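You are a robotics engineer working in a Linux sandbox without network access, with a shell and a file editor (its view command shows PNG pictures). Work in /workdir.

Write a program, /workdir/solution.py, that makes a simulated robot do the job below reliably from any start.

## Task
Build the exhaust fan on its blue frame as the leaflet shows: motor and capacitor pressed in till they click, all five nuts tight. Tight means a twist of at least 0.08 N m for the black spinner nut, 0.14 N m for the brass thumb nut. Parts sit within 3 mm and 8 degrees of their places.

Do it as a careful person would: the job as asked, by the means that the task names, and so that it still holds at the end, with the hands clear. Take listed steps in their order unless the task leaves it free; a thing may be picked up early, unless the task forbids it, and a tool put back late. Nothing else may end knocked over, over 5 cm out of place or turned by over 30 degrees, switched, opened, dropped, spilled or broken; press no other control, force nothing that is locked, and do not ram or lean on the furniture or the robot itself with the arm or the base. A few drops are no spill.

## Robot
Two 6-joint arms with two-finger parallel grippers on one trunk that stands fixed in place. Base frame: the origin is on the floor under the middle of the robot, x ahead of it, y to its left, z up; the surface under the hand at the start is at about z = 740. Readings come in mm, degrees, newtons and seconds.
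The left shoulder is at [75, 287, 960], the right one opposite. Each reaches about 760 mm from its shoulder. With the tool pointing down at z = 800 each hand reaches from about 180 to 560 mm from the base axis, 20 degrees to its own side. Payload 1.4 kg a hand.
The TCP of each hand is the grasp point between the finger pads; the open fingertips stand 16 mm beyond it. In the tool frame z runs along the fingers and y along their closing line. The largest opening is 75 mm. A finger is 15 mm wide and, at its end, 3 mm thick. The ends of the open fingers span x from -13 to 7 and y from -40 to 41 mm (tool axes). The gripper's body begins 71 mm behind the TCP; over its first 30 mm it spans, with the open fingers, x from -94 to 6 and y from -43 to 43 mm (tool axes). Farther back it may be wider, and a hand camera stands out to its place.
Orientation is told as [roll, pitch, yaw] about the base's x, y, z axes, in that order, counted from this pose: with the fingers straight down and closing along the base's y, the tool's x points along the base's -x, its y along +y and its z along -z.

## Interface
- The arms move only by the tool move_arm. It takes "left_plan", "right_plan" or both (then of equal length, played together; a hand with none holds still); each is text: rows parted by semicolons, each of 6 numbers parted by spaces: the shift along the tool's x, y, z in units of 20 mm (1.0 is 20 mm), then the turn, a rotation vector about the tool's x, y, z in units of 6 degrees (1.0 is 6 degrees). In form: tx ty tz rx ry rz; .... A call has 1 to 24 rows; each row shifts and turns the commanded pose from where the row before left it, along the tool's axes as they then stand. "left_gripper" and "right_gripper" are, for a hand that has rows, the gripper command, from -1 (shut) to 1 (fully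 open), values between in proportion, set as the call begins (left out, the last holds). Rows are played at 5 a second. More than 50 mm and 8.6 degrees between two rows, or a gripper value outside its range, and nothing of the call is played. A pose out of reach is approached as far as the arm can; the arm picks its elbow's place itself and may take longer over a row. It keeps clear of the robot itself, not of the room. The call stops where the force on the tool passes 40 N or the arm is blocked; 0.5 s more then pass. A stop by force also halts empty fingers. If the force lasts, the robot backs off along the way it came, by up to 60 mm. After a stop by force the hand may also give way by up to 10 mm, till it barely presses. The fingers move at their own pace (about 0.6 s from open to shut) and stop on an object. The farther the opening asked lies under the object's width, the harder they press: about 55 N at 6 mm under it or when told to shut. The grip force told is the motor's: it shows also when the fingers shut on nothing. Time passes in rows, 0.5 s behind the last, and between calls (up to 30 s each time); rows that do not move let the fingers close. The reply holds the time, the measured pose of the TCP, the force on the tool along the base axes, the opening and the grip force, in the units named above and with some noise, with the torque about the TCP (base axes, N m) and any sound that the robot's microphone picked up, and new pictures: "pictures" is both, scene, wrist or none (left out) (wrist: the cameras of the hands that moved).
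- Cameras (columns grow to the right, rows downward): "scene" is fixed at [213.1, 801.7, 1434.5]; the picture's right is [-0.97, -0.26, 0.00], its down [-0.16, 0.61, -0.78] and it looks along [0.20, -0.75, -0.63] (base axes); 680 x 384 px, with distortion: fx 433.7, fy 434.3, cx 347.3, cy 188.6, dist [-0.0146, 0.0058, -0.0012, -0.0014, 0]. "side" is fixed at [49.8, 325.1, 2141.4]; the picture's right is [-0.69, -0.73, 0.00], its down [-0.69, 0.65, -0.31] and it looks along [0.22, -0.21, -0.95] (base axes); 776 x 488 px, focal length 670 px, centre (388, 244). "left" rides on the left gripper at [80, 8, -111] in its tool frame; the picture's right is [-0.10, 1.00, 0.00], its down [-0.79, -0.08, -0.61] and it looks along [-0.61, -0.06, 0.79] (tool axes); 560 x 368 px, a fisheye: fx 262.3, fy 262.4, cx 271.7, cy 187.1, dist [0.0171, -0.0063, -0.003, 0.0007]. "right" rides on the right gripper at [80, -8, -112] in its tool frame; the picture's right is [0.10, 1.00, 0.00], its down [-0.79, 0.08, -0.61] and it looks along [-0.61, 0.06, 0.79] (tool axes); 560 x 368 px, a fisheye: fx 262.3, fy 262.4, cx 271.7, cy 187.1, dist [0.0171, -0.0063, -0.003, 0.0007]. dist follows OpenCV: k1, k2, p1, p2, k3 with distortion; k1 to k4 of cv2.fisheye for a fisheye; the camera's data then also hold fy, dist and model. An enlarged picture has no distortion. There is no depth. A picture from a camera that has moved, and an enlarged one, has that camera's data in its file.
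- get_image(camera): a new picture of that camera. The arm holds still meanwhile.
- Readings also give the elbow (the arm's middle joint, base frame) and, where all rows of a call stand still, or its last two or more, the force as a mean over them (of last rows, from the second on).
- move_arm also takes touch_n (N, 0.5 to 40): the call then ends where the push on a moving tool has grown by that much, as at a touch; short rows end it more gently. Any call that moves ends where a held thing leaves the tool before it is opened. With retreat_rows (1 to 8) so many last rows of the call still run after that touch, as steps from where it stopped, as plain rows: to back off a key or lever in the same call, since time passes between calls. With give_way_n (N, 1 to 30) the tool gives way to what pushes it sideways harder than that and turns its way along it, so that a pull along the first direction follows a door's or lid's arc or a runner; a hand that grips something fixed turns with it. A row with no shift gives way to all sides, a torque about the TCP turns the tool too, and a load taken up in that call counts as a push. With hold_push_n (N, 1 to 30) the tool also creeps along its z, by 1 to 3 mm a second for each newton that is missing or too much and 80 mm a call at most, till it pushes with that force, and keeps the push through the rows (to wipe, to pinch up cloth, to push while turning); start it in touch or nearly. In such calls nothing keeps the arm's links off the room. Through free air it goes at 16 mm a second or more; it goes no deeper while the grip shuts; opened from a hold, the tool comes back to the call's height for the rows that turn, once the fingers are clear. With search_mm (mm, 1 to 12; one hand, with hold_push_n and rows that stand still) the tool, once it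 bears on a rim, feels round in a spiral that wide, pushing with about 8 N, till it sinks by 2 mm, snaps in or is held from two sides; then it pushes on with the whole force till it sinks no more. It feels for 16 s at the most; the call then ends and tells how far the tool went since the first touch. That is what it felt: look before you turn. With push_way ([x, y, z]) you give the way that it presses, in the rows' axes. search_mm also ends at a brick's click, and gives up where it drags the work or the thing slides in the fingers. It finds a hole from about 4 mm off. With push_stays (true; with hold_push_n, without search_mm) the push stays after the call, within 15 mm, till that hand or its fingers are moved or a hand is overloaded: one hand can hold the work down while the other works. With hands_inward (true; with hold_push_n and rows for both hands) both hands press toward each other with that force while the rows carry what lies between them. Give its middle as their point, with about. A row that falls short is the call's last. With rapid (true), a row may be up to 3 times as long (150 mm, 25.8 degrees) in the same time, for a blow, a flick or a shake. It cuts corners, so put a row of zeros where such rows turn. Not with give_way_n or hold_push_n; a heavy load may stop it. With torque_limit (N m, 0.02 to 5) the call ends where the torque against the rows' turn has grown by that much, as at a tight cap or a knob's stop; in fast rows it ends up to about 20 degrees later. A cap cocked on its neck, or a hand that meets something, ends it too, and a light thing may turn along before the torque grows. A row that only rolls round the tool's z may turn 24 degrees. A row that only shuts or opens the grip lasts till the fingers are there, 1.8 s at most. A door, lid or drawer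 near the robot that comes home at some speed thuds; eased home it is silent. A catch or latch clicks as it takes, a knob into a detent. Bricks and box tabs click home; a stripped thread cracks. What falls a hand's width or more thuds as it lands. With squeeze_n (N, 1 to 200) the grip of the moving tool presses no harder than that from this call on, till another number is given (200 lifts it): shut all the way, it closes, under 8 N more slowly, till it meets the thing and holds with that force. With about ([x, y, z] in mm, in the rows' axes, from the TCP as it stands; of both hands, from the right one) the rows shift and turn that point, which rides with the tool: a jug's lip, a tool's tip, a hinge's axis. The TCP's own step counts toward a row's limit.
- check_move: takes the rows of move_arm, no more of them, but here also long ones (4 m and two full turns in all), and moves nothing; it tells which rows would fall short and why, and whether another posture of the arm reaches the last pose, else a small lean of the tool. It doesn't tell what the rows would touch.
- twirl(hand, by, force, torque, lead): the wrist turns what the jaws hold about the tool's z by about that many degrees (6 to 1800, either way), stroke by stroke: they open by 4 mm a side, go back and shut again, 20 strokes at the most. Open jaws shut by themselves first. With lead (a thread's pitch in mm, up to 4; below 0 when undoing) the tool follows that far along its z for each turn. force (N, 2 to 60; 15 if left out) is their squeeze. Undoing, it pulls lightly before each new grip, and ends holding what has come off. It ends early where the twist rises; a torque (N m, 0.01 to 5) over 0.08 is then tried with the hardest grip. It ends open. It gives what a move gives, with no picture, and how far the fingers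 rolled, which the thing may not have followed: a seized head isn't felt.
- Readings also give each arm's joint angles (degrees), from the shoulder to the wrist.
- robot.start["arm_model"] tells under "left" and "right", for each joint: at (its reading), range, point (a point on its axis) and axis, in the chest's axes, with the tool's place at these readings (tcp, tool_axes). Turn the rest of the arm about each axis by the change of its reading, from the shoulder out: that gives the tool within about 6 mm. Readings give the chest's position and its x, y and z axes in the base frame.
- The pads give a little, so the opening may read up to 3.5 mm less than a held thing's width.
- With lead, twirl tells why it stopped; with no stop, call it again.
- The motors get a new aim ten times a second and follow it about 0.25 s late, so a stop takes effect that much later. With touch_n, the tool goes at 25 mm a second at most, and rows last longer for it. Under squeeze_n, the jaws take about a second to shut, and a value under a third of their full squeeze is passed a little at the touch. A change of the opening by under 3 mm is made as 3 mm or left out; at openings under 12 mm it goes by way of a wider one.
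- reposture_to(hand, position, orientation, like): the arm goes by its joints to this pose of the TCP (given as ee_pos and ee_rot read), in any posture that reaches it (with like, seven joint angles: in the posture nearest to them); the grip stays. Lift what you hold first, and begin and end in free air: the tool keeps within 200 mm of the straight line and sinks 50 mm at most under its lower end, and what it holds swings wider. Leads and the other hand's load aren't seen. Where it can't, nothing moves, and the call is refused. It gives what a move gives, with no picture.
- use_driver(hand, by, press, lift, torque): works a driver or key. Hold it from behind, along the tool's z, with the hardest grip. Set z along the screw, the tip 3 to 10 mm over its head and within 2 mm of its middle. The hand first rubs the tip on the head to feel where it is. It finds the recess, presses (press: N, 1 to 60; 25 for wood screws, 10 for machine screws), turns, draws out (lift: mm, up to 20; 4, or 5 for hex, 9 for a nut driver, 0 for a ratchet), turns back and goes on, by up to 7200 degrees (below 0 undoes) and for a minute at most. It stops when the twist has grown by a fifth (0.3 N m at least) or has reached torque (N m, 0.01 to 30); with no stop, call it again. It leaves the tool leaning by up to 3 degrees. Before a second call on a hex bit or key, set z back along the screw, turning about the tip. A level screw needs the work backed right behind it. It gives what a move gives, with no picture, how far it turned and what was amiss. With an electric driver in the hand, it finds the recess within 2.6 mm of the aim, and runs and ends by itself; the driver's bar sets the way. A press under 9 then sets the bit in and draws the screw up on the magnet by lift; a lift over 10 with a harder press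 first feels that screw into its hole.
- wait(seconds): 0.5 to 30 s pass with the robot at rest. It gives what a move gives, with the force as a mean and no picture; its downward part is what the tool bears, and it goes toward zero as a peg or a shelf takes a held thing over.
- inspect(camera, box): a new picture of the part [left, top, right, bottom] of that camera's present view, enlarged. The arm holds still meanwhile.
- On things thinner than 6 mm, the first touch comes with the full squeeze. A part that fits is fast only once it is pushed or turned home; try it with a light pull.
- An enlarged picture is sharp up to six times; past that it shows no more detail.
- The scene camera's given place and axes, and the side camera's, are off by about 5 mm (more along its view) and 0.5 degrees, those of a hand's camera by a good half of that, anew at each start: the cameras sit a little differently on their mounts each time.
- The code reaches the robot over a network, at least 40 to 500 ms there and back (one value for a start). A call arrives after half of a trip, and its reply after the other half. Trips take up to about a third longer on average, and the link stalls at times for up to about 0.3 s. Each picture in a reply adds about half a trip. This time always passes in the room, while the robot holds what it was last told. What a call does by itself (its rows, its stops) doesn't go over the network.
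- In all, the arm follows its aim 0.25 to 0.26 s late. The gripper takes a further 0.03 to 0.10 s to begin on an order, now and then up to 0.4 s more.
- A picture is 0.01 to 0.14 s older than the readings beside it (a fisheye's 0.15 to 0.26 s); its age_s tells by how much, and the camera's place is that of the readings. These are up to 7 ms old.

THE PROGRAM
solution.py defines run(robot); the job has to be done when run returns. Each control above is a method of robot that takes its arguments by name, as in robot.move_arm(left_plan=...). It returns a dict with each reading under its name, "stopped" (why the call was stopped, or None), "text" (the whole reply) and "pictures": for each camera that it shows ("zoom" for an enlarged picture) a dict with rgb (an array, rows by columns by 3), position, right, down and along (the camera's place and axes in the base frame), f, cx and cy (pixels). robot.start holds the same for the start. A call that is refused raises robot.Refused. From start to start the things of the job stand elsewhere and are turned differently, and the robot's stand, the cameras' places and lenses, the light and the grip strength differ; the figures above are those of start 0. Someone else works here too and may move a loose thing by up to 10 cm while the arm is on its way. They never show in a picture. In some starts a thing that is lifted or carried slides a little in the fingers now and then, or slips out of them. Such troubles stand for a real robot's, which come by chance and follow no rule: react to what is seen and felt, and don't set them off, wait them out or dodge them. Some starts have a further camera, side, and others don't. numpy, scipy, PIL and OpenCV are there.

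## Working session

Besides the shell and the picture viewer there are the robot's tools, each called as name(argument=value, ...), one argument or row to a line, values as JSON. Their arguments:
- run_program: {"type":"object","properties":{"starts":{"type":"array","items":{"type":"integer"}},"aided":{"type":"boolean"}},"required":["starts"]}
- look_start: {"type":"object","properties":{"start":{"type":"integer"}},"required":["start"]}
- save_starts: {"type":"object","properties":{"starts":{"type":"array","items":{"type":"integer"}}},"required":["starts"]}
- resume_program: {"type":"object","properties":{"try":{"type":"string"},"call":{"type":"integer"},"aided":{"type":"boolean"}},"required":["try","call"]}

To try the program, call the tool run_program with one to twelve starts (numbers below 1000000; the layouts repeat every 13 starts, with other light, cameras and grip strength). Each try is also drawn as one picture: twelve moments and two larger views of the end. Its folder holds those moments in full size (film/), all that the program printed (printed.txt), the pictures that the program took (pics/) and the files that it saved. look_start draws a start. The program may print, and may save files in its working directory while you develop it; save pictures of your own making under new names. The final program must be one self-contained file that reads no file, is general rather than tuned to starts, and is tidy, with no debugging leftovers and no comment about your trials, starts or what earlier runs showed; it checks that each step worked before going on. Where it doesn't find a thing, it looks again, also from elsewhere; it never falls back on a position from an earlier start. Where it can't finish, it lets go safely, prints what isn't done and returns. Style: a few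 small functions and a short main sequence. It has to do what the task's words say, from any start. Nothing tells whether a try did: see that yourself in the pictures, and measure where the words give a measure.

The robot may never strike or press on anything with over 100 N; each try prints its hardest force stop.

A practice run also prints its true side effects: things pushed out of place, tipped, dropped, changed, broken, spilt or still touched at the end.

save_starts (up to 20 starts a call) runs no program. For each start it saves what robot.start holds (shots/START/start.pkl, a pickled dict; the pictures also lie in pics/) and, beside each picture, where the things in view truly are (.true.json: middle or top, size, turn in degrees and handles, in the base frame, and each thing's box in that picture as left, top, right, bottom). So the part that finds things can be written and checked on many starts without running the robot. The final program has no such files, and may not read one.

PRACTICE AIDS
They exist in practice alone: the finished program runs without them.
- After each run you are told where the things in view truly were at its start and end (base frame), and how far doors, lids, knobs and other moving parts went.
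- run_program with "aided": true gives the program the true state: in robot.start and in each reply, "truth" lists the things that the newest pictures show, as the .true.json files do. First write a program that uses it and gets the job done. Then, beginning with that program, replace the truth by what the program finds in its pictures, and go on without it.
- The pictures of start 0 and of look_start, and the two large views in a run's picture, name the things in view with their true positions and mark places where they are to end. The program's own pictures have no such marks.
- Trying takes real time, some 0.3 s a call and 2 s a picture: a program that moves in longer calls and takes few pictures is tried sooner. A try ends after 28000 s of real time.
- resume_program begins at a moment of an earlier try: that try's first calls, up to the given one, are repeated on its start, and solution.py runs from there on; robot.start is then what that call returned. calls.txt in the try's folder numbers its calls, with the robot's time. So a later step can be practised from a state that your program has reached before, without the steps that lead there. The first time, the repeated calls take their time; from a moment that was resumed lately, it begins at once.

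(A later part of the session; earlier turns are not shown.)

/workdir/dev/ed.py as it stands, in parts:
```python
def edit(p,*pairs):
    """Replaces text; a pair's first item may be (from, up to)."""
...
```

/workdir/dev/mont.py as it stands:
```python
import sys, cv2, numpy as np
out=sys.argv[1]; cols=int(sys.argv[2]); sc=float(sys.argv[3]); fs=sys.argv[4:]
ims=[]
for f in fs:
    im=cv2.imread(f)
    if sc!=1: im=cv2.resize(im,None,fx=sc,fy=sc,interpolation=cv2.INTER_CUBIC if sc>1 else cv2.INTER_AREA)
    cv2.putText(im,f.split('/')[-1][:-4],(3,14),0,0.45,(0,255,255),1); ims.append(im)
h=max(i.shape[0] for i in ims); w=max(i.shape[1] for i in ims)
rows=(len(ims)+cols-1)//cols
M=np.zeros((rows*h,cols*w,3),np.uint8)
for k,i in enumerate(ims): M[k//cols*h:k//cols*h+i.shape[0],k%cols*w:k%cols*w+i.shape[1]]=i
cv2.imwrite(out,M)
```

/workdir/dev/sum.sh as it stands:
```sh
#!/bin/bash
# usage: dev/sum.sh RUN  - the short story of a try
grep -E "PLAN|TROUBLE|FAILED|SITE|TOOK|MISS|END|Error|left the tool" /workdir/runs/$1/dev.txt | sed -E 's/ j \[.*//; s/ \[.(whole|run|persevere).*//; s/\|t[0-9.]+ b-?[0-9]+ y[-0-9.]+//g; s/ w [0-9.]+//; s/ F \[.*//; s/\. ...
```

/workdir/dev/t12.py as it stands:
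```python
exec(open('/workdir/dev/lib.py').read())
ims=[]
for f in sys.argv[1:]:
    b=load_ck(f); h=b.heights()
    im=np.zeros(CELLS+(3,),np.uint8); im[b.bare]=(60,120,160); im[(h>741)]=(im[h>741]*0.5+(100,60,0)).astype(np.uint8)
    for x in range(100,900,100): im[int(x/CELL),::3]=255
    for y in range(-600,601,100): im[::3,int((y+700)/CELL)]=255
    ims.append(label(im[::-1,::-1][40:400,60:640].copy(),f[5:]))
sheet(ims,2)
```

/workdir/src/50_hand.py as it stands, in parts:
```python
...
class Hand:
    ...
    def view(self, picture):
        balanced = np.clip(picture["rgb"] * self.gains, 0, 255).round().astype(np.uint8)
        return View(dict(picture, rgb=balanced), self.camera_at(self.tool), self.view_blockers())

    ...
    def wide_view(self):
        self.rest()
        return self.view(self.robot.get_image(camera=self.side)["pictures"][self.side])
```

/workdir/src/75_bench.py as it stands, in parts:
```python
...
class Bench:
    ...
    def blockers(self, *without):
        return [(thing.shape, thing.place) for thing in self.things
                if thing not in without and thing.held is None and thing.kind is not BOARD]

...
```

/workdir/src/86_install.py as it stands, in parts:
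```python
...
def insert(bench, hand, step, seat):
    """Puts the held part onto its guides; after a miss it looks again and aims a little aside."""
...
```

```bash
cd /workdir && cat src/50_hand.py src/60_travel.py src/70_calibrate.py
```

```text
# ---------------------------------------------------------------- moving a hand

FULLY_OPEN = 74.9
GEAR_PLAY = np.array([0.15, 0, 0, 0.1, 0.1, 0.08])  # how far each link can trail its motor
FRICTION_TRAIL = np.array([0.06, 0.3, 0.2, 0.35, 0, 0.4])  # how far each sliding motor trails its aim
EAGERNESS = np.array([0.5, 0.5, 0.5, 0, 0, 0])  # by how many rows each joint follows sooner than the wrist


def row_text(before, after):
    step = inverse(before) @ after
    return " ".join("%.5f" % value for value in np.r_[step[:3, 3] / 20, turn_of(step) / 6])


def too_long(path, rapid):
    """Whether a step between these poses is more than a row can do."""
    changes = np.array(list(map(change_to, path, path[1:]))) / (3 if rapid else 1)
    return norm(changes[:, :3], 1).max() > 49 or norm(changes[:, 3:], 1).max() > 8.4


def halved(start, path):
    return [joints for a, b in zip([start, *path], path) for joints in ((a + b) / 2, b)]


def nearest_on(path, reading):
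    """Where along its path a stopped arm now aims."""
    between = [moved(a, change_to(b, a) * share) for a, b in zip(path, path[1:]) for share in np.linspace(0, 1, 25)]
    return min(between, key=lambda aim: norm(change_to(aim, reading)))


def in_step(start, path):
    """The path with the big joints held back, so that they keep time with the slower wrist."""
    if len(path) < 3:
        return path
    path = np.vstack([start, path, path[-1]])
    return path[1:] - EAGERNESS * np.diff(path, axis=0)


class Hand:
    """One arm. Its poses are true ones: the readings corrected by the errors found in calibration."""

    def __init__(self, robot, side):
        self.robot, self.side, self.reply = robot, side, robot.start
        self.errors = np.zeros(12)  # six joint offsets, a shift of the shoulder, a turn of the camera
        self.aim, self.angles = self.reading, joints_for(side, self.reading)
        self.mount = inverse(self.reading) @ camera_pose(robot.start["pictures"][side])
        self.lens = robot.start["pictures"][side]
        self.gains = white_balance(self.lens["rgb"])
        self.load, self.plan, self.at_rest, self.clicked = None, None, True, False

    @property
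    def reading(self):
        roll, pitch, yaw = self.reply[self.side + "_ee_rot"]
        return pose(self.reply[self.side + "_ee_pos"], turn(z=yaw) @ turn(y=pitch) @ turn(x=roll) @ FINGERS_DOWN)

    @property
    def opening(self):
        return self.reply[self.side + "_width"]

    @property
    def force(self):
        return np.array(self.reply[self.side + "_ft_force"])

    @property
    def twist(self):
        return self.reply[self.side + "_wrist_torque"][2]

    @property
    def strain(self):
        """How far the hand is from where it is aimed."""
        return change_to(self.aim, self.reading)

    @property
    def tool(self):
        return self.corrected(self.angles)

    @property
    def goal(self):
        return self.corrected(joints_for(self.side, self.aim))

    def corrected(self, angles):
        return pose(self.errors[6:9]) @ forward(self.side, angles + self.errors[:6])

    def joints(self, tool):
        return joints_for(self.side, pose(-self.errors[6:9]) @ tool) - self.errors[:6]

    def slack(self, tool):
        """How many degrees the joint nearest to its limit has left at a pose."""
        joints = self.joints(tool)
        return np.minimum(joints - JOINT_LOW, JOINT_HIGH - joints).min(-1)

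    def camera_at(self, tool):
        return tool @ pose(rotation=turn(*self.errors[9:])) @ self.mount

    def call(self, control, **arguments):
        try:
            self.reply, self.at_rest = getattr(self.robot, control)(**arguments), control == "wait"
        except self.robot.Refused as refusal:
            raise Trouble("the robot refused a call: %s" % refusal)
        self.clicked |= any(sound in str(self.reply.get("heard")) for sound in ("snap", "click"))
        motors = joints_for(self.side, self.reading)
        self.angles = np.clip(self.angles, motors - GEAR_PLAY, motors + GEAR_PLAY)
        return self.reply

    def rest(self):
        if not self.at_rest:
            self.call("wait", seconds=0.5)

    def play(self, path, opening=None, **options):
        """Plays joint angles as rows. Gives the reason if the arm was stopped."""
        if opening is not None:
            options[self.side + "_gripper"] = float(np.clip(2 * opening / FULLY_OPEN - 1, -1, 1))
        for first in range(0, len(path), 23):
            start = joints_for(self.side, self.aim)
            rows = in_step(start, np.clip(path[first:first + 23], JOINT_LOW, JOINT_HIGH))
            part = [self.aim] + [forward(self.side, joints) for joints in rows]
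            if too_long(part, options.get("rapid")) and len(path) < 400:
                return self.play(halved(start, path[first:]), **options)
            options[self.side + "_plan"] = ";".join(map(row_text, part, part[1:]))
            stopped = self.call("move_arm", **options)["stopped"]
            self.aim = part[-1]
            if stopped:
                self.aim = self.reading if "measured" in stopped else nearest_on(part, self.reading)
                return stopped
        return None

    def straight(self, start, end, step):
        change = change_to(end, start)
        count = int(max(norm(change[:3]) / step, norm(change[3:]) / min(7.5, step))) + 1
        return [self.joints(moved(start, change * (k + 1) / count)) for k in range(count)]

    def swung(self, start, end, step=40):
        first, last = self.joints(start), self.joints(end)
        for count in itertools.count(1 + int(abs(last - first).max() / 8)):
            path = np.linspace(first, last, count + 1)
            tools = [forward(self.side, joints) for joints in path]
            changes = np.array(list(map(change_to, tools, tools[1:])))
            if norm(changes[:, :3], 1).max() < step and norm(changes[:, 3:], 1).max() < 8:
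                return list(path[1:])

    def shift(self, change, step=12, **options):
        return self.play(self.straight(self.goal, moved(self.goal, change), step), **options)

    def move(self, tool, step=12, **options):
        """Goes straight by what is missing to the pose."""
        return self.shift(change_to(tool, self.tool), step, **options)

    def stay(self, rows=1, **options):
        return self.play([self.joints(self.goal)] * rows, **options)

    def relax(self):
        if norm(self.strain[:3]) > 3 or norm(self.strain[3:]) > 1.5:
            self.shift(-self.strain)

    def nudge(self, change):
        self.shift(change)
        if norm(self.strain[:3]) > 18:
            raise Trouble("something is in the way of the %s hand" % self.side)

    def settle(self, tool, within, tries=4):
        gain, before = 0.9, np.zeros(6)
        for _ in range(tries):
            change = change_to(tool, self.tool)
            if norm(change[:3]) < within and norm(change[3:]) < within + 0.3:
                break
            gain *= 0.6 if change[:3] @ before[:3] < 0 else 1
            self.nudge(change * [1, 1, 1, 0.6, 0.6, 0.6] * gain)
            before = change

    def sink_to(self, tool, within, way=UP, tries=6):
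        """Comes down to the pose in ever shorter steps: joints that keep sliding one way stick less."""
        for _ in range(tries):
            change = change_to(tool, self.tool)
            height = -change[:3] @ way
            aside = change[:3] + height * way
            if norm(aside) < within and abs(height) < 1.5:
                break
            self.nudge(np.r_[0.6 * aside - 0.55 * height * way, 0.5 * change[3:]])

    def holds(self):
        return self.load is not None and abs(self.opening - self.plan.width + 1) < 3.5

    def check_load(self):
        if not self.holds():
            raise Trouble("the %s has slipped out of the fingers" % self.load.kind.name)

    def view_blockers(self):
        return hand_shapes(self.tool, self.opening) + ([(self.load.shape, self.tool @ self.load.held)] if self.load else [])

    def view(self, picture):
        balanced = np.clip(picture["rgb"] * self.gains, 0, 255).round().astype(np.uint8)
        return View(dict(picture, rgb=balanced), self.camera_at(self.tool), self.view_blockers())

    def zoom(self, points):
        """An enlarged picture that holds the points."""
        self.rest()
        lens = View(self.lens, self.camera_at(self.tool))
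        pixels = lens.pixels(points)
        low, high = pixels.min(0), pixels.max(0)
        size = np.clip((high - low).max(), 80, lens.size[1])
        corner = np.clip((low + high - size) / 2, 0, lens.size - size)
        reply = self.robot.inspect(camera=self.side, box=[int(v) for v in np.r_[corner, corner + size]])
        return self.view(reply["pictures"]["zoom"])

    def wide_view(self):
        self.rest()
        return self.view(self.robot.get_image(camera=self.side)["pictures"][self.side])


# ---------------------------------------------------------------- getting about

CLEAR_HEIGHT = TABLE + 145


def within_reach(hand, tool):
    inward = unit((SHOULDER[hand.side] - tool[:3, 3]) * [1, 1, 0])
    for _ in range(40):
        if hand.joints(tool)[2] > JOINT_LOW[2] + 3:
            break
        tool = moved(tool, 4 * inward)
    return tool


def hover(hand, tool):
    """The pose lifted till the hand and its load pass over everything."""
    points = hand_corners(tool, FULLY_OPEN)
    if hand.load:
        points = np.vstack([points, carry(tool @ hand.load.held, hand.load.shape.points)])
    return within_reach(hand, raised(tool, max(0, CLEAR_HEIGHT - points[:, 2].min())))


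def travel(hand, tool, **options):
    """Goes up, across above everything, and down to the pose."""
    if norm(hand.strain[:3]) > 9 or norm(hand.strain[3:]) > 3:
        hand.aim = hand.reading
    start, end = hover(hand, hand.goal), hover(hand, tool)
    across = [hover(hand, hand.corrected(joints)) for joints in hand.swung(start, end, 34)]
    path = hand.straight(hand.goal, start, 25)
    for before, after in zip([start] + across, across):
        path += hand.swung(before, after, 48)
    if norm(change_to(tool, end)) > 1:
        path += path[-1:] + hand.straight(end, tool, 25)
    stopped = hand.play(path, **options)
    if stopped:
        raise Trouble("the %s arm was stopped on its way: %s" % (hand.side, stopped))


def park(hand):
    outward = 1 if hand.side == "left" else -1
    aside = pose(SHOULDER[hand.side] + [190, 130 * outward, 30], tool_axes(35 * outward))
    if norm(change_to(aside, hand.goal)) > 20:
        travel(hand, aside)


def look_pose(hand, point, distance, twist=0.0, slant=0.0):
    """A pose in free air from which the camera sees the point just beyond the fingertips, as steeply as it can."""
    toward = bearing(point - SHOULDER[hand.side])
    for further, lean, share in itertools.product((0, 50, 100, 200), np.arange(slant - 10, 56, 5), (1, 0.5, 0)):
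        axes = tool_axes(toward, lean) @ turn(z=twist * share)
        target = hand.mount[:3, 3] * [1, 0, 1] + (distance + further) * turn(y=-17)[:, 2]
        tool = pose(point - axes @ target, axes)
        if hand.slack(tool) > 6 and hand_corners(tool, FULLY_OPEN)[:, 2].min() > CLEAR_HEIGHT - 1:
            return tool
    raise Trouble("the %s camera has no view of %s" % (hand.side, point.round()))


def look(hand, point, distance, twist=0.0, slant=0.0):
    travel(hand, look_pose(hand, np.asarray(point, float), distance, twist, slant), opening=FULLY_OPEN)


# ---------------------------------------------------------------- calibration

CALIBRATION_LOOKS = [(300, 0, 0), (280, 55, 10), (380, 0, 25), (290, -55, 10), (270, 0, 35), (400, -25, 0)]
SEARCH_SPOTS = [(480, 80, TABLE), (420, -120, TABLE), (400, 250, TABLE)]
ERROR_SIZES = np.array([1, 1, 1.5, 5, 2, 3, 2, 2, 2, 0.4, 0.4, 0.4])


def find_mount(hand):
    """Finds where the camera sits on the hand, from the outline of the fingers."""
    tool = hand.tool
    view = hand.zoom(carry(tool, [(7, -hand.opening / 2 - 14, -20), (7, hand.opening / 2 + 14, -20), (0, 0, 30)]))
    view.camera, view.blockers = hand.mount, []
    outline = finger_outline(hand.opening)
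    doubt = [6, 6, 6, 0.02, 0.02, 0.02]
    guesses = [pose(unit(hand.mount[:3, 3]) * depth) for depth in (-8, -4, 0, 4, 8)]
    fingers, share = max((fit(outline, pose(), [view], doubt, 8, start) for start in slide(outline, guesses, view, 14, "any")),
                         key=lambda result: result[1])
    if share > 0.6:
        hand.mount = inverse(fingers) @ hand.mount
    return share > 0.6


def sight_frame(hand, near, yaws, reach):
    """The frame's pose in the camera's axes, found while the arm's errors are still unknown."""
    view = hand.zoom(near + [(x, y, 40) for x in (-85 - reach, 85 + reach) for y in (-85 - reach, 85 + reach)])
    starts = slide(FRAME.shape, [pose(near, turn(z=yaw)) for yaw in yaws], view, reach + 15)[:6]
    doubt = [40, 40, 40, 8, 8, 10]
    rough = max((fit(FRAME.shape, start, [view], doubt, 16) for start in starts), key=lambda result: result[1])[0]
    place, share = max((fit(FRAME.shape, rough @ spun(90 * k), [view], doubt, 8) for k in range(4)),
                       key=lambda result: result[1])
    return inverse(view.camera) @ place if share > 0.6 else None


def blue_spot(hand):
    """The middle of the largest blue patch on the table that the camera shows."""
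    view = hand.wide_view()
    for pixels in blobs(view.colours["blue"]):
        points = ground_points(view, pixels, TABLE + 5)
        middle = (np.percentile(points, 3, 0) + np.percentile(points, 97, 0)) / 2
        if 200 < middle[0] < 800 and abs(middle[1]) < 450 and 70 < np.ptp(points[:, :2], axis=0).min() < 320:
            return middle - 5 * UP
    return None


def solve_errors(hands, stations):
    """Finds the arms' errors that make the sightings of each station agree on one frame lying flat there.
    Gives the frame's last pose, and by how much the sightings of that miss it."""
    def places(station):
        return [hand.camera_at(hand.corrected(angles)) @ seen for hand, angles, seen in station]

    def misses(values):
        for k, hand in enumerate(hands):
            hand.errors = values[12 * k:12 * k + 12]
        flats = [pose((x, y, TABLE), turn(z=yaw)) for x, y, yaw in values[24:].reshape(-1, 3)]
        changes = [change_to(place, flat) for station, flat in zip(stations, flats) for place in places(station)]
        return flats[-1], np.array(changes) / [1, 1, 1, 0.25, 0.25, 0.25]

    firsts = [places(station)[0] for station in stations]
    start = np.concatenate([hand.errors for hand in hands] + [[*place[:2, 3], bearing(place[:, 0])] for place in firsts])
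    best = least_squares(lambda v: np.r_[misses(v)[1].ravel(), v[:24] / np.tile(ERROR_SIZES, 2)], start,
                         loss="soft_l1", f_scale=2).x
    frame, left_over = misses(best)
    return frame, norm(left_over[-len(stations[-1]):], 1).max()


def calibrate(bench):
    """Looks at the frame from several sides with each hand, to learn the errors of its joints and camera."""
    hands, frame, station = bench.hands, bench.frame.place, []
    for hand, other in (hands, hands[::-1]):
        park(other)
        mounted, own = False, 0
        for attempt in range(14):
            distance, twist, slant = CALIBRATION_LOOKS[attempt % len(CALIBRATION_LOOKS)]
            lost = frame is None or (attempt > 1 and not own)
            look(hand, SEARCH_SPOTS[attempt % 3] if lost else frame[:3, 3], distance + (0 if own else 70), twist, slant)
            mounted = mounted or find_mount(hand)
            seen = sight_frame(hand, frame[:3, 3], [bearing(frame[:, 0])], 15) if own else None
            if seen is None:
                spot = blue_spot(hand)
                seen = None if spot is None else sight_frame(hand, spot, range(0, 90, 6), 25)
            if seen is None or not mounted:
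                continue
            station, own = station + [(hand, hand.angles, seen)], own + 1
            frame, miss = solve_errors(hands, bench.stations + [station])
            if miss > 10:  # the frame has been moved: only the newest sighting still holds
                station, own = station[-1:], 1
                frame, _ = solve_errors(hands, bench.stations + [station])
            if own == len(CALIBRATION_LOOKS):
                break
        if own < 3:
            raise Trouble("the frame was not found")
    bench.stations.append(station)
    bench.put(bench.frame, frame)
```

```bash
cd /workdir && cat dev/lib.py dev/ed.py | head -90; ls runs/041_start4 | grep ck_; dev/sum.sh 041_start4; cat t12.py 2>/dev/null || ls dev exp
```

```text
"""Loads src/*.py into this namespace (dev only) and adds drawing helpers."""
import glob as _g, pickle, os, sys, time
for _f in sorted(_g.glob('/workdir/src/*.py')): exec(compile(open(_f).read(), _f, 'exec'))
np.set_printoptions(precision=2, suppress=True, linewidth=200)
def overlay(view, items, sc=1, gamma=0.7):
    im = (255*(view.rgb[..., ::-1]/255.)**gamma).astype(np.uint8)
    im = cv2.resize(im, None, fx=sc, fy=sc, interpolation=cv2.INTER_CUBIC)
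    for k, (shape, place) in enumerate(items):
        e = view.edges_of(shape, place)
        if len(e):
            for u in view.pixels(carry(place, e[:, :3])):
                cv2.circle(im, tuple((((u+.5)*sc-.5)*16).astype(int)), 12, [(0,255,0),(255,0,255),(0,255,255),(255,255,0)][k%4], -1, cv2.LINE_AA, 4)
    return im
def sheet(ims, cols=3, out='/workdir/v/m.png', size=None):
    if size: ims = [cv2.resize(i, None, fx=size/max(i.shape[:2]), fy=size/max(i.shape[:2]), interpolation=cv2.INTER_AREA) for i in ims]
    H = max(i.shape[0] for i in ims); W = max(i.shape[1] for i in ims)
    ims = [cv2.copyMakeBorder(i, 0, H-i.shape[0], 0, W-i.shape[1], 0) for i in ims]
    ims += [ims[0]*0]*(-len(ims) % cols)
    cv2.imwrite(out, np.vstack([np.hstack(ims[i:i+cols]) for i in range(0, len(ims), cols)]))
def label(im, s, y=14):
    cv2.putText(im, str(s), (3, y), 0, .5, (0, 0, 0), 3); cv2.putText(im, str(s), (3, y), 0, .5, (0, 255, 255), 1); return im
def load_ck(path):
    src=open('/workdir/dev/hooks.py').read(); g=globals()
    a=src.index('def restore'); b=src.index('def embedded')
    g['ALL_KINDS']={k.name:k for k in LOOSE_KINDS+[FRAME,BOARD]}; g['DEV']={}
    exec(src[a:b],g); a=src.index('def pp'); exec(src[a:src.index('def checkpoint')],g)
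    return g['restore'](None,pickle.load(open(path,'rb')))
def load_view(path):
    d=pickle.load(open(path,'rb')); S={k.name:k.shape for k in LOOSE_KINDS+[FRAME,BOARD]}; S.update({'palm':PALM,'f1':FINGERS[1],'f-1':FINGERS[-1]})
    pic=dict(rgb=cv2.imdecode(d['png'],1),f=d['f'][0],fy=d['f'][1],cx=d['c'][0],cy=d['c'][1])
    if d['fisheye'] is not None: pic.update(model='fisheye',dist=d['fisheye'])
    if 'kind' in d: d['kind']={k.name:k for k in LOOSE_KINDS+[FRAME,BOARD]}[d['kind']]
    return View(pic,d['camera'],[(S[n],p) for n,p in d['blockers'] if n]),d
def view_at(run, call, ck, offset=0):
    """The view that a call of a run gave, and its bench (hands as at that call)."""
    import json
    L=pickle.load(open('/workdir/runs/%s/log.pkl'%run,'rb')); b=load_ck('/workdir/runs/%s/%s'%(run,ck))
    n,k,r,p=L[call-1-offset]; meta=list(p.values())[0]; h=b.hands[int(k['camera']=='right')]
    h.reply=[q[2] for q in L[:call-offset] if h.side+'_ee_pos' in q[2]][-1]; h.angles=joints_for(h.side,h.reading)
    for f in _g.glob('/workdir/runs/%s/pics/*.json'%run):
        if 'true' in f: continue
        d=json.load(open(f))
        if np.allclose(d['position'],meta['position'],atol=0.06) and np.allclose(d['along'],meta['along'],atol=2e-4) and abs(d['f']-meta['f'])<0.1:
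            return h.view(dict(meta,rgb=cv2.imread(f[:-4]+'png')[...,::-1])),b,h
def edit(p,*pairs):
    """Replaces text; a pair's first item may be (from, up to)."""
    p='/workdir/'+p; s=open(p).read()
    for a,b in pairs:
        if isinstance(a,tuple):
            i=s.index(a[0]); j=len(s) if a[1] is None else s.index(a[1],i); s=s[:i]+b+s[j:]
        else:
            assert a in s,(p,a); s=s.replace(a,b)
    open(p,'w').write(s)
ck_100_j2.pkl
ck_42_j1.pkl
 220 #100 SITE [340 -20 740]
ValueError: min() iterable argument is empty
 220 #100 END pics 52 real 283 cpu 93
dev:
base0.py
build.sh
calfit.py
dims.py
ed.py
fingerfit.py
hooks.py
joints.py
layouts.py
lib.py
log.py
mont.py
sum.sh
t1.py
t10.py
t11.py
t12.py
t13.py
t14.py
t15.py
t16.py
t17.py
t2.py
t3.py
t4.py
t5.py
t6.py
t7.py
t8.py
t9.py
trk0.py

exp:
e1.py
e10.py
e11.py
e2.py
e3.py
e4.py
e5.py
e6.py
e7.py
e8.py
e9.py
```

```bash
cd /workdir && cat dev/t12.py; python3 - <<'E'
import sys; sys.path.insert(0,'dev')
from ed import edit
edit('src/80_survey.py',("""    view = hand.wide_view()
    view.blockers += bench.blockers()
    table""","""    view = hand.wide_view()
    table"""))
E
python3 dev/t12.py runs/041_start4/ck_100_j2.pkl runs/041_start7/$(ls runs/041_start7 | grep _j2.pkl) 2>&1 | tail -3
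```

```text
exec(open('/workdir/dev/lib.py').read())
ims=[]
for f in sys.argv[1:]:
    b=load_ck(f); h=b.heights()
    im=np.zeros(CELLS+(3,),np.uint8); im[b.bare]=(60,120,160); im[(h>741)]=(im[h>741]*0.5+(100,60,0)).astype(np.uint8)
    for x in range(100,900,100): im[int(x/CELL),::3]=255
    for y in range(-600,601,100): im[::3,int((y+700)/CELL)]=255
    ims.append(label(im[::-1,::-1][40:400,60:640].copy(),f[5:]))
sheet(ims,2)
```

View /workdir/v/m.png

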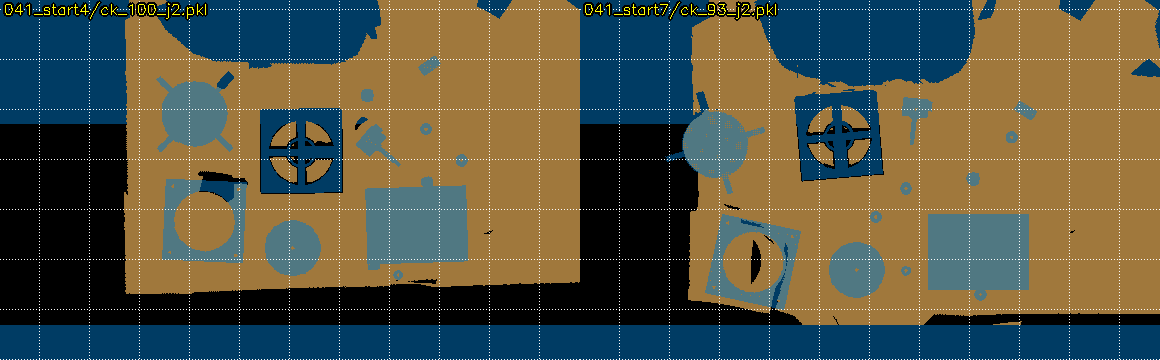

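```bash
cd /workdir && grep -A22 PARTS runs/041_start4/dev.txt | head -24; ls shots/4/pics; python3 dev/mont.py v/a.png 1 1.3 shots/4/pics/000_scene.png
```

```text
 220.2 #100 PARTS lacking [] 
      frame [514.5 -23.8 740.0|t0.0 b0 y-89.3] 
      duct [376.8 170.4 740.7|t0.7 b-40 y87.3] 
      collar [269.2 -217.4 740.0|t0.1 b173 y0.0] 
      rotor [322.6 -6.1 740.4|t0.4 b-64 y0.0] 
      thumb nut [498.1 -344.4 740.0|t0.2 b-43 y-0.0] 
      thumb nut [560.6 -273.0 740.0|t0.1 b-75 y0.0] 
      spacer [417.1 -328.4 748.1|t0.6 b1 y-0.1] 
      guard [591.5 189.6 740.8|t0.5 b-98 y0.6] 
      spinner nut [628.1 -155.8 740.0|t0.1 b58 y-0.0] 
      spacer [416.1 -278.7 748.0|t0.4 b51 y-0.0] 
      motor [548.4 -149.4 765.0|t90.2 b-130 y-40.6] 
      spacer [415.1 -228.5 748.0|t0.3 b47 y0.0] 
      thumb nut [295.5 -168.3 751.3|t89.8 b-176 y-130.3] 
      capacitor [699.1 -296.4 750.1|t89.9 b125 y48.5] 
      spacer [413.5 -178.6 748.0|t0.2 b58 y-0.0] 
      thumb nut [446.2 -275.9 745.1|t51.2 b3 y-0.1] 
      board [369.1 -254.6 738.7|t0.1 b10 y1.8]
 220.2 #100 DONE finding the parts [([521.0, -34.0, 791.0], -91.0, 0)]
 220.2 #100 CHECKPOINT j2
 220.2 #100 JOB 2 bringing the frame near
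 220.2 #100 SITE [340.0 -20.0 740.0|t0.0 b0 y0.0]
 220.2 #100 Traceback (most recent call last):
000_left.json
000_left.png
000_left.true.json
000_right.json
000_right.png
000_right.true.json
000_scene.json
000_scene.png
000_scene.true.json
000_side.json
000_side.png
000_side.true.json
```

View /workdir/v/a.png

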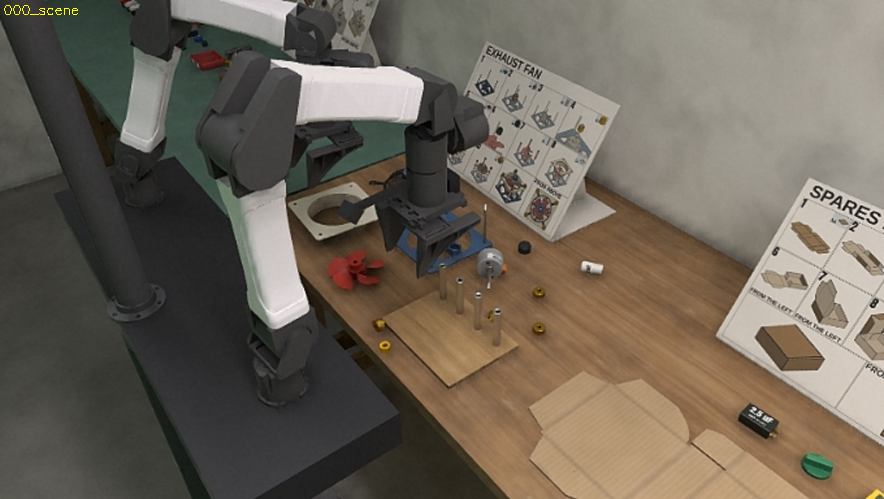

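```bash
cd /workdir && cat src/30_parts.py
```

```text
# ---------------------------------------------------------------- the hand and the fan's parts

FINGER_TIP = [(x, y, z) for x, z, thick in ((6.9, 16.3, 2.8), (-5.6, 16.3, 2.8), (-14, 5.7, 4.5), (6.9, -12.5, 7.6),
                                            (-31, -12.5, 7.6)) for y in (0, thick)]
FINGER_ROOT = [(x, y, z) for x, z, thick in ((6.9, -12.5, 7.6), (-31, -12.5, 7.6), (6.9, -66, 29), (-94, -66, 29))
               for y in (0.5, thick)]
FINGER_EDGES = np.vstack([
    lines([(-5.6, 0.17, 15), (-14, -0.14, 3.25), (-32, 1.04, -14.2)]), line((6, 0.9, 16.3), (6, 2.1, 16.3), 0.15),
    lines([(6.9, 3.25, 12.3), (6.9, 5.2, 1), (6.9, 7.59, -12.5), (6.9, 10.72, -20.2), (6.9, 18.1, -38)])])
FINGERS = {side: Shape(*(Block(np.array(piece) * [1, side, 1]) for piece in (FINGER_TIP, FINGER_ROOT)))
           for side in (1, -1)}
PALM = Shape(box((-94, 9), (-50, 50), (-101, -66)), box((-82, -6), (-38, 38), (-270, -101)))
CAMERA = Shape(Block(carry(pose((80, 0, -111), turn(y=-37.5)), box((-20, 20), (-30, 30), (-30, 2)).corners)),
               box((-10, 70), (-16, 16), (-150, -120)))


def hand_shapes(tool, opening):
    return [(PALM, tool)] + [(finger, tool @ pose((0, side * opening / 2, 0))) for side, finger in FINGERS.items()]


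def hand_corners(tool, opening):
    shapes = hand_shapes(tool, opening) + [(CAMERA, tool)]
    return np.vstack([carry(place, solid.corners) for shape, place in shapes for solid in shape.solids])


def finger_outline(opening):
    """The fingers' outline as the hand's camera sees it."""
    edges = FINGER_EDGES + [0, opening / 2, 0, 0, 0, 0]
    return Shape(box((-1, 1), (-1, 1), (0, 2)), marks=[edges, edges * [1, -1, 1, 1, -1, 1]])


@dataclass(eq=False)
class Kind:
    """A kind of part. Its origin is in the middle of its foot, and its z axis points up when it is in place."""
    name: str
    shape: Shape
    colour: str
    paint: np.ndarray  # points that have this colour
    patch: tuple  # the least and the greatest size of its colour's patch in a picture
    width: float = 0  # between the fingers
    pinches: tuple = ()  # the height of the grip, and how far the fingertips reach past it; the best first
    count: int = 1
    symmetry: int = 0  # the turn after which it looks the same; 0 if it is round
    tilts: tuple = (0,)  # the angles of its axis from upright at which it can rest
    reversible: bool = False
    room: float = 5.5  # beside each finger on the way in
    pinch_aside: float = 0


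@dataclass(eq=False)
class Part:
    kind: Kind
    place: np.ndarray
    held: np.ndarray = None  # its pose in the tool's axes while a hand has it
    seat: np.ndarray = None  # its pose in the frame's axes once it is built in
    step: object = None  # the step of the leaflet that built it in
    done: bool = False

    @property
    def shape(self):
        return self.kind.shape

    @property
    def points(self):
        return carry(self.place, self.shape.points)

    @property
    def middle(self):
        return carry(self.place, self.shape.middle)

    @property
    def tilt(self):
        return angle_between(self.place[:3, 2], UP)


def dots(*rings):
    return np.vstack([ring(radius, z)[:, :3] for radius, z in rings])


def border(z):
    return quartered(line([77, -72, z], [77, 72, z], 6))[:, :3]


STUDS = [(x, y) for x in (-66.0, 66.0) for y in (-66.0, 66.0)]
STUD_TOP, SHAFT_TOP, SMALL_CUP = 100.1, 97.0, (52.9, 0.0)
SQUARE = quartered(line([80, -70, 0], [80, 70, 0], 5))


def frame_shape():
    spokes = [carry_edges(spun(90 * k), line([34, side * half, 5], [55, side * half, 5], 4))
              for k, half in enumerate((12.5, 7.05, 7.05, 7.05)) for side in (1, -1)]
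    cups = [Lathe([(inner, 0), (outer, 0), (outer, top), (inner, top)], at, [(outer, top), (inner, top)], [], span)
            for inner, outer, top, at, span in ((25.4, 29.6, 20.45, (0, 0), (-70, 250)),
                                                (10.35, 12.87, 18.5, SMALL_CUP, (0, 360)))]
    studs = [Lathe([(0, 5), (2.9, 5), (2.9, STUD_TOP - 0.6), (2.4, STUD_TOP), (0, STUD_TOP)], stud,
                   [(2.4, STUD_TOP)], [(6, 20), (88, 99)]) for stud in STUDS]
    return Shape(box((-80, 80), (-80, 80), (0, 5), [(0, 0, 65.8)]), box((-66, 66), (-7.05, 7.05), (0, 5)),
                 box((-7.05, 7.05), (-66, 66), (0, 5)), box((0, 66), (-12.5, 12.5), (0, 5)), *cups, *studs,
                 marks=[SQUARE + [0, 0, 5, 0, 0, 0], quartered(ring(65.8, 5, span=(18, 72)))] + spokes)


MOTOR_BODY = Shape(Lathe([(0, 0), (23.1, 0), (25, 1.9), (25, 34.1), (23.1, 36), (0, 36)]),
                   Lathe([(0, 36), (7.7, 36), (7.7, 39), (0, 39)], rings=[(7.7, 39)], limbs=[]),
                   Lathe([(0, 39), (3.92, 39), (3.92, 80.7), (0, 80.7)], rings=[(3.92, 80.7)]),
                   Lathe([(0, 80), (2.75, 80), (2.75, 91.4), (2.3, 92), (0, 92)], rings=[(2.3, 92)], limbs=[(83, 91)]))


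def motor_marks():
    """The edges of the motor's key, its two screws and its label."""
    key = [(-5.8, -24.35), (-5.8, -34.8), (5.8, -34.8), (5.8, -24.35)]
    label = [turn(z=angle)[:2, 0] * 25.1 for angle in (-71.5, 45.5)]
    return ([lines([(x, y, z) for x, y in key], 1.2) for z in (2.4, 22)] + [line((*p, 2.4), (*p, 22), 1.6) for p in key]
            + [ring(4, 36.7, at) for at in ((-11.8, -12.1), (11.8, 12.1))]
            + [ring(25.1, z, span=(-71.5, 45.5)) for z in (17.9, 31.9)] + [line((*p, 17.9), (*p, 31.9)) for p in label])


def guard_shape():
    arm = [carry_edges(spun(45), line([70, y, 2], [83, y, 2], 3)) for y in (-5.4, 5.4)]
    lug = np.vstack([ring(3.5, 2.2, (66, 66)), ring(9.7, 2.2, (66, 66), (-80, 170))] + arm)
    lugs = [Block(carry(spun(45 + 90 * k), box((60, 102), (-5, 5), (0, 1.9)).corners)) for k in range(4)]
    return Shape(Lathe([(0, 25), (20.65, 25), (20.65, 37), (19.5, 39), (0, 39)], rings=[(19.05, 39), (4.65, 39)]),
                 bulk([(0, 0), (66, 0), (52, 15), (21, 25), (0, 25)]), *lugs, marks=[ring(67.2, 2.2), quartered(lug)])


def duct_shape():
    return Shape(box((-80, 80), (-80, 80), (30, 33), [(0, 0, 61)] + [(*stud, 3.8) for stud in STUDS]),
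                 Lathe([(61, 0), (63.5, 0), (63.5, 33), (61, 33)], rings=[(61, 0), (61, 33)], limbs=[]),
                 marks=[SQUARE + [0, 0, 33, 0, 0, 0], quartered(ring(3.8, 33, (66, 66)))])


FRAME = Kind("frame", frame_shape(), "blue", border(5), (60, 200), 59.2, ((16, 8), (17, 6), (18, 5)),
             symmetry=360, room=4)
ROTOR = Kind("rotor", Shape(Lathe([(4.44, 0), (17.9, 0), (17.9, 18), (4.44, 18)], rings=[(17.9, 18)], limbs=[]),
                            Lathe([(4.44, 18), (11.85, 18), (11.85, 30), (4.44, 30)]),
                            bulk([(17, 0), (55, 0), (55, 17.5), (17, 17.5)])),
             "red", dots((8, 30), (15, 18)), (45, 140), 23.7, ((25.5, 5), (27, 4), (28, 3.5)), tilts=(0, 180))
GUARD = Kind("guard", guard_shape(), "blue", dots((8, 39), (13, 39)), (18, 55), 41.3, ((33, 6), (35, 5), (36, 4)),
             symmetry=90)
DUCT = Kind("duct", duct_shape(), "white", border(33), (130, 270), 19, ((31.5, 5),),
            symmetry=90, room=4.5, pinch_aside=70.5)
MOTOR = Kind("motor", Shape(*MOTOR_BODY.solids, box((-5.8, 5.8), (-34.8, -24), (2.4, 22)), marks=motor_marks()),
             "grey", dots((25, 6), (25, 14), (12, 36)), (45, 125), 7.9, ((52, 9), (60, 9)), symmetry=360, tilts=(0, 90), room=8)
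SPACER = Kind("spacer", Shape(Lathe([(3.43, 1.2), (4.63, 0), (6.98, 0), (6.98, 75.7), (6.76, 76), (4.63, 76), (3.43, 74.8)],
                                    rings=[(6.98, 0), (4.63, 0), (3.43, 1.2), (6.85, 76), (4.63, 76), (3.43, 74.8)])),
              "grey", dots((5.7, 76), (5.7, 0)), (7, 95), 14, ((64, 10), (66, 4)), count=4, tilts=(0, 90), reversible=True)
CAPACITOR = Kind("capacitor", Shape(Lathe([(0, 0), (8.45, 0), (9.93, 1.3), (9.93, 38.6), (8.5, 40), (0, 40)], limbs=[(2, 17)]),
                                    Lathe([(0, 17.85), (10.2, 17.85), (10.2, 33.85), (0, 33.85)])),
                 "grey", dots((10, 6), (10, 13), (5, 40), (5, 0)), (19, 75), 20.3, ((30, 7), (30, 4)), tilts=(0, 90, 180))
SPINNER = Kind("spinner nut", Shape(Lathe([(0, 2), (12.9, 2), (12.9, 14.1), (10.85, 18), (0, 18)]),
                                    bulk([(0, 0), (8, 0), (8, 2), (0, 2)]), marks=[ring(3, 0), ring(3.4, 0)]),
               "black", dots((13, 9), (7, 18), (9, 2)), (19, 48), 25.8, ((9.5, 6.5), (11, 4.5)), tilts=(0, 90, 180))
NUT = Kind("thumb nut", Shape(Lathe([(3.42, 6), (11.35, 6), (11.35, 15), (3.42, 15)], rings=[(11.35, 6), (11.3, 15), (3.42, 15)]),
                              Lathe([(3.42, 0), (5.9, 0), (5.9, 6), (3.42, 6)], rings=[(5.9, 0), (3.42, 0)])),
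           "yellow", dots((7.5, 15), (8.5, 6), (11.4, 10.5)), (10, 60), 22.5, ((10.5, 7.5), (10.5, 5), (11.5, 4)),
           count=4, tilts=(0, 50, 90, 180))
COLLAR = Kind("collar", Shape(Lathe([(4.38, 0.6), (5, 0), (8.88, 0), (8.88, 12), (5, 12), (4.38, 11.4)],
                                    rings=[(8.88, 0.4), (4.38, 0.6), (8.88, 11.8), (4.38, 11.4)])),
              "yellow", dots((7, 12), (7, 0), (8.9, 6)), (10, 60), 17.7, ((7.5, 5), (9, 4), (10, 3.5)),
              tilts=(0, 90), reversible=True)
PEGS = [bulk([(0, 8), (3, 8), (3, 24), (0, 24)], (45, y)) for y in (-75, -25, 25, 75)]
BOARD = Kind("board", Shape(box((-75, 75), (-100, 100), (0, 8)), *PEGS,
                            marks=[lines([(-75, -100, 8), (75, -100, 8), (75, 100, 8), (-75, 100, 8), (-75, -100, 8)], 5)]),
             "any", dots((40, 8)), (0, 0))
SPINNER_ON_SHAFT = Lathe([(0, 88), (12.9, 88), (12.9, 100.1), (10.85, 104), (0, 104)])
FRAME_WITH_SPINNER = replace(FRAME, shape=Shape(*FRAME.shape.solids, SPINNER_ON_SHAFT, marks=FRAME.shape.marks))
LOOSE_KINDS = [ROTOR, GUARD, DUCT, MOTOR, SPACER, CAPACITOR, SPINNER, NUT, COLLAR]
```

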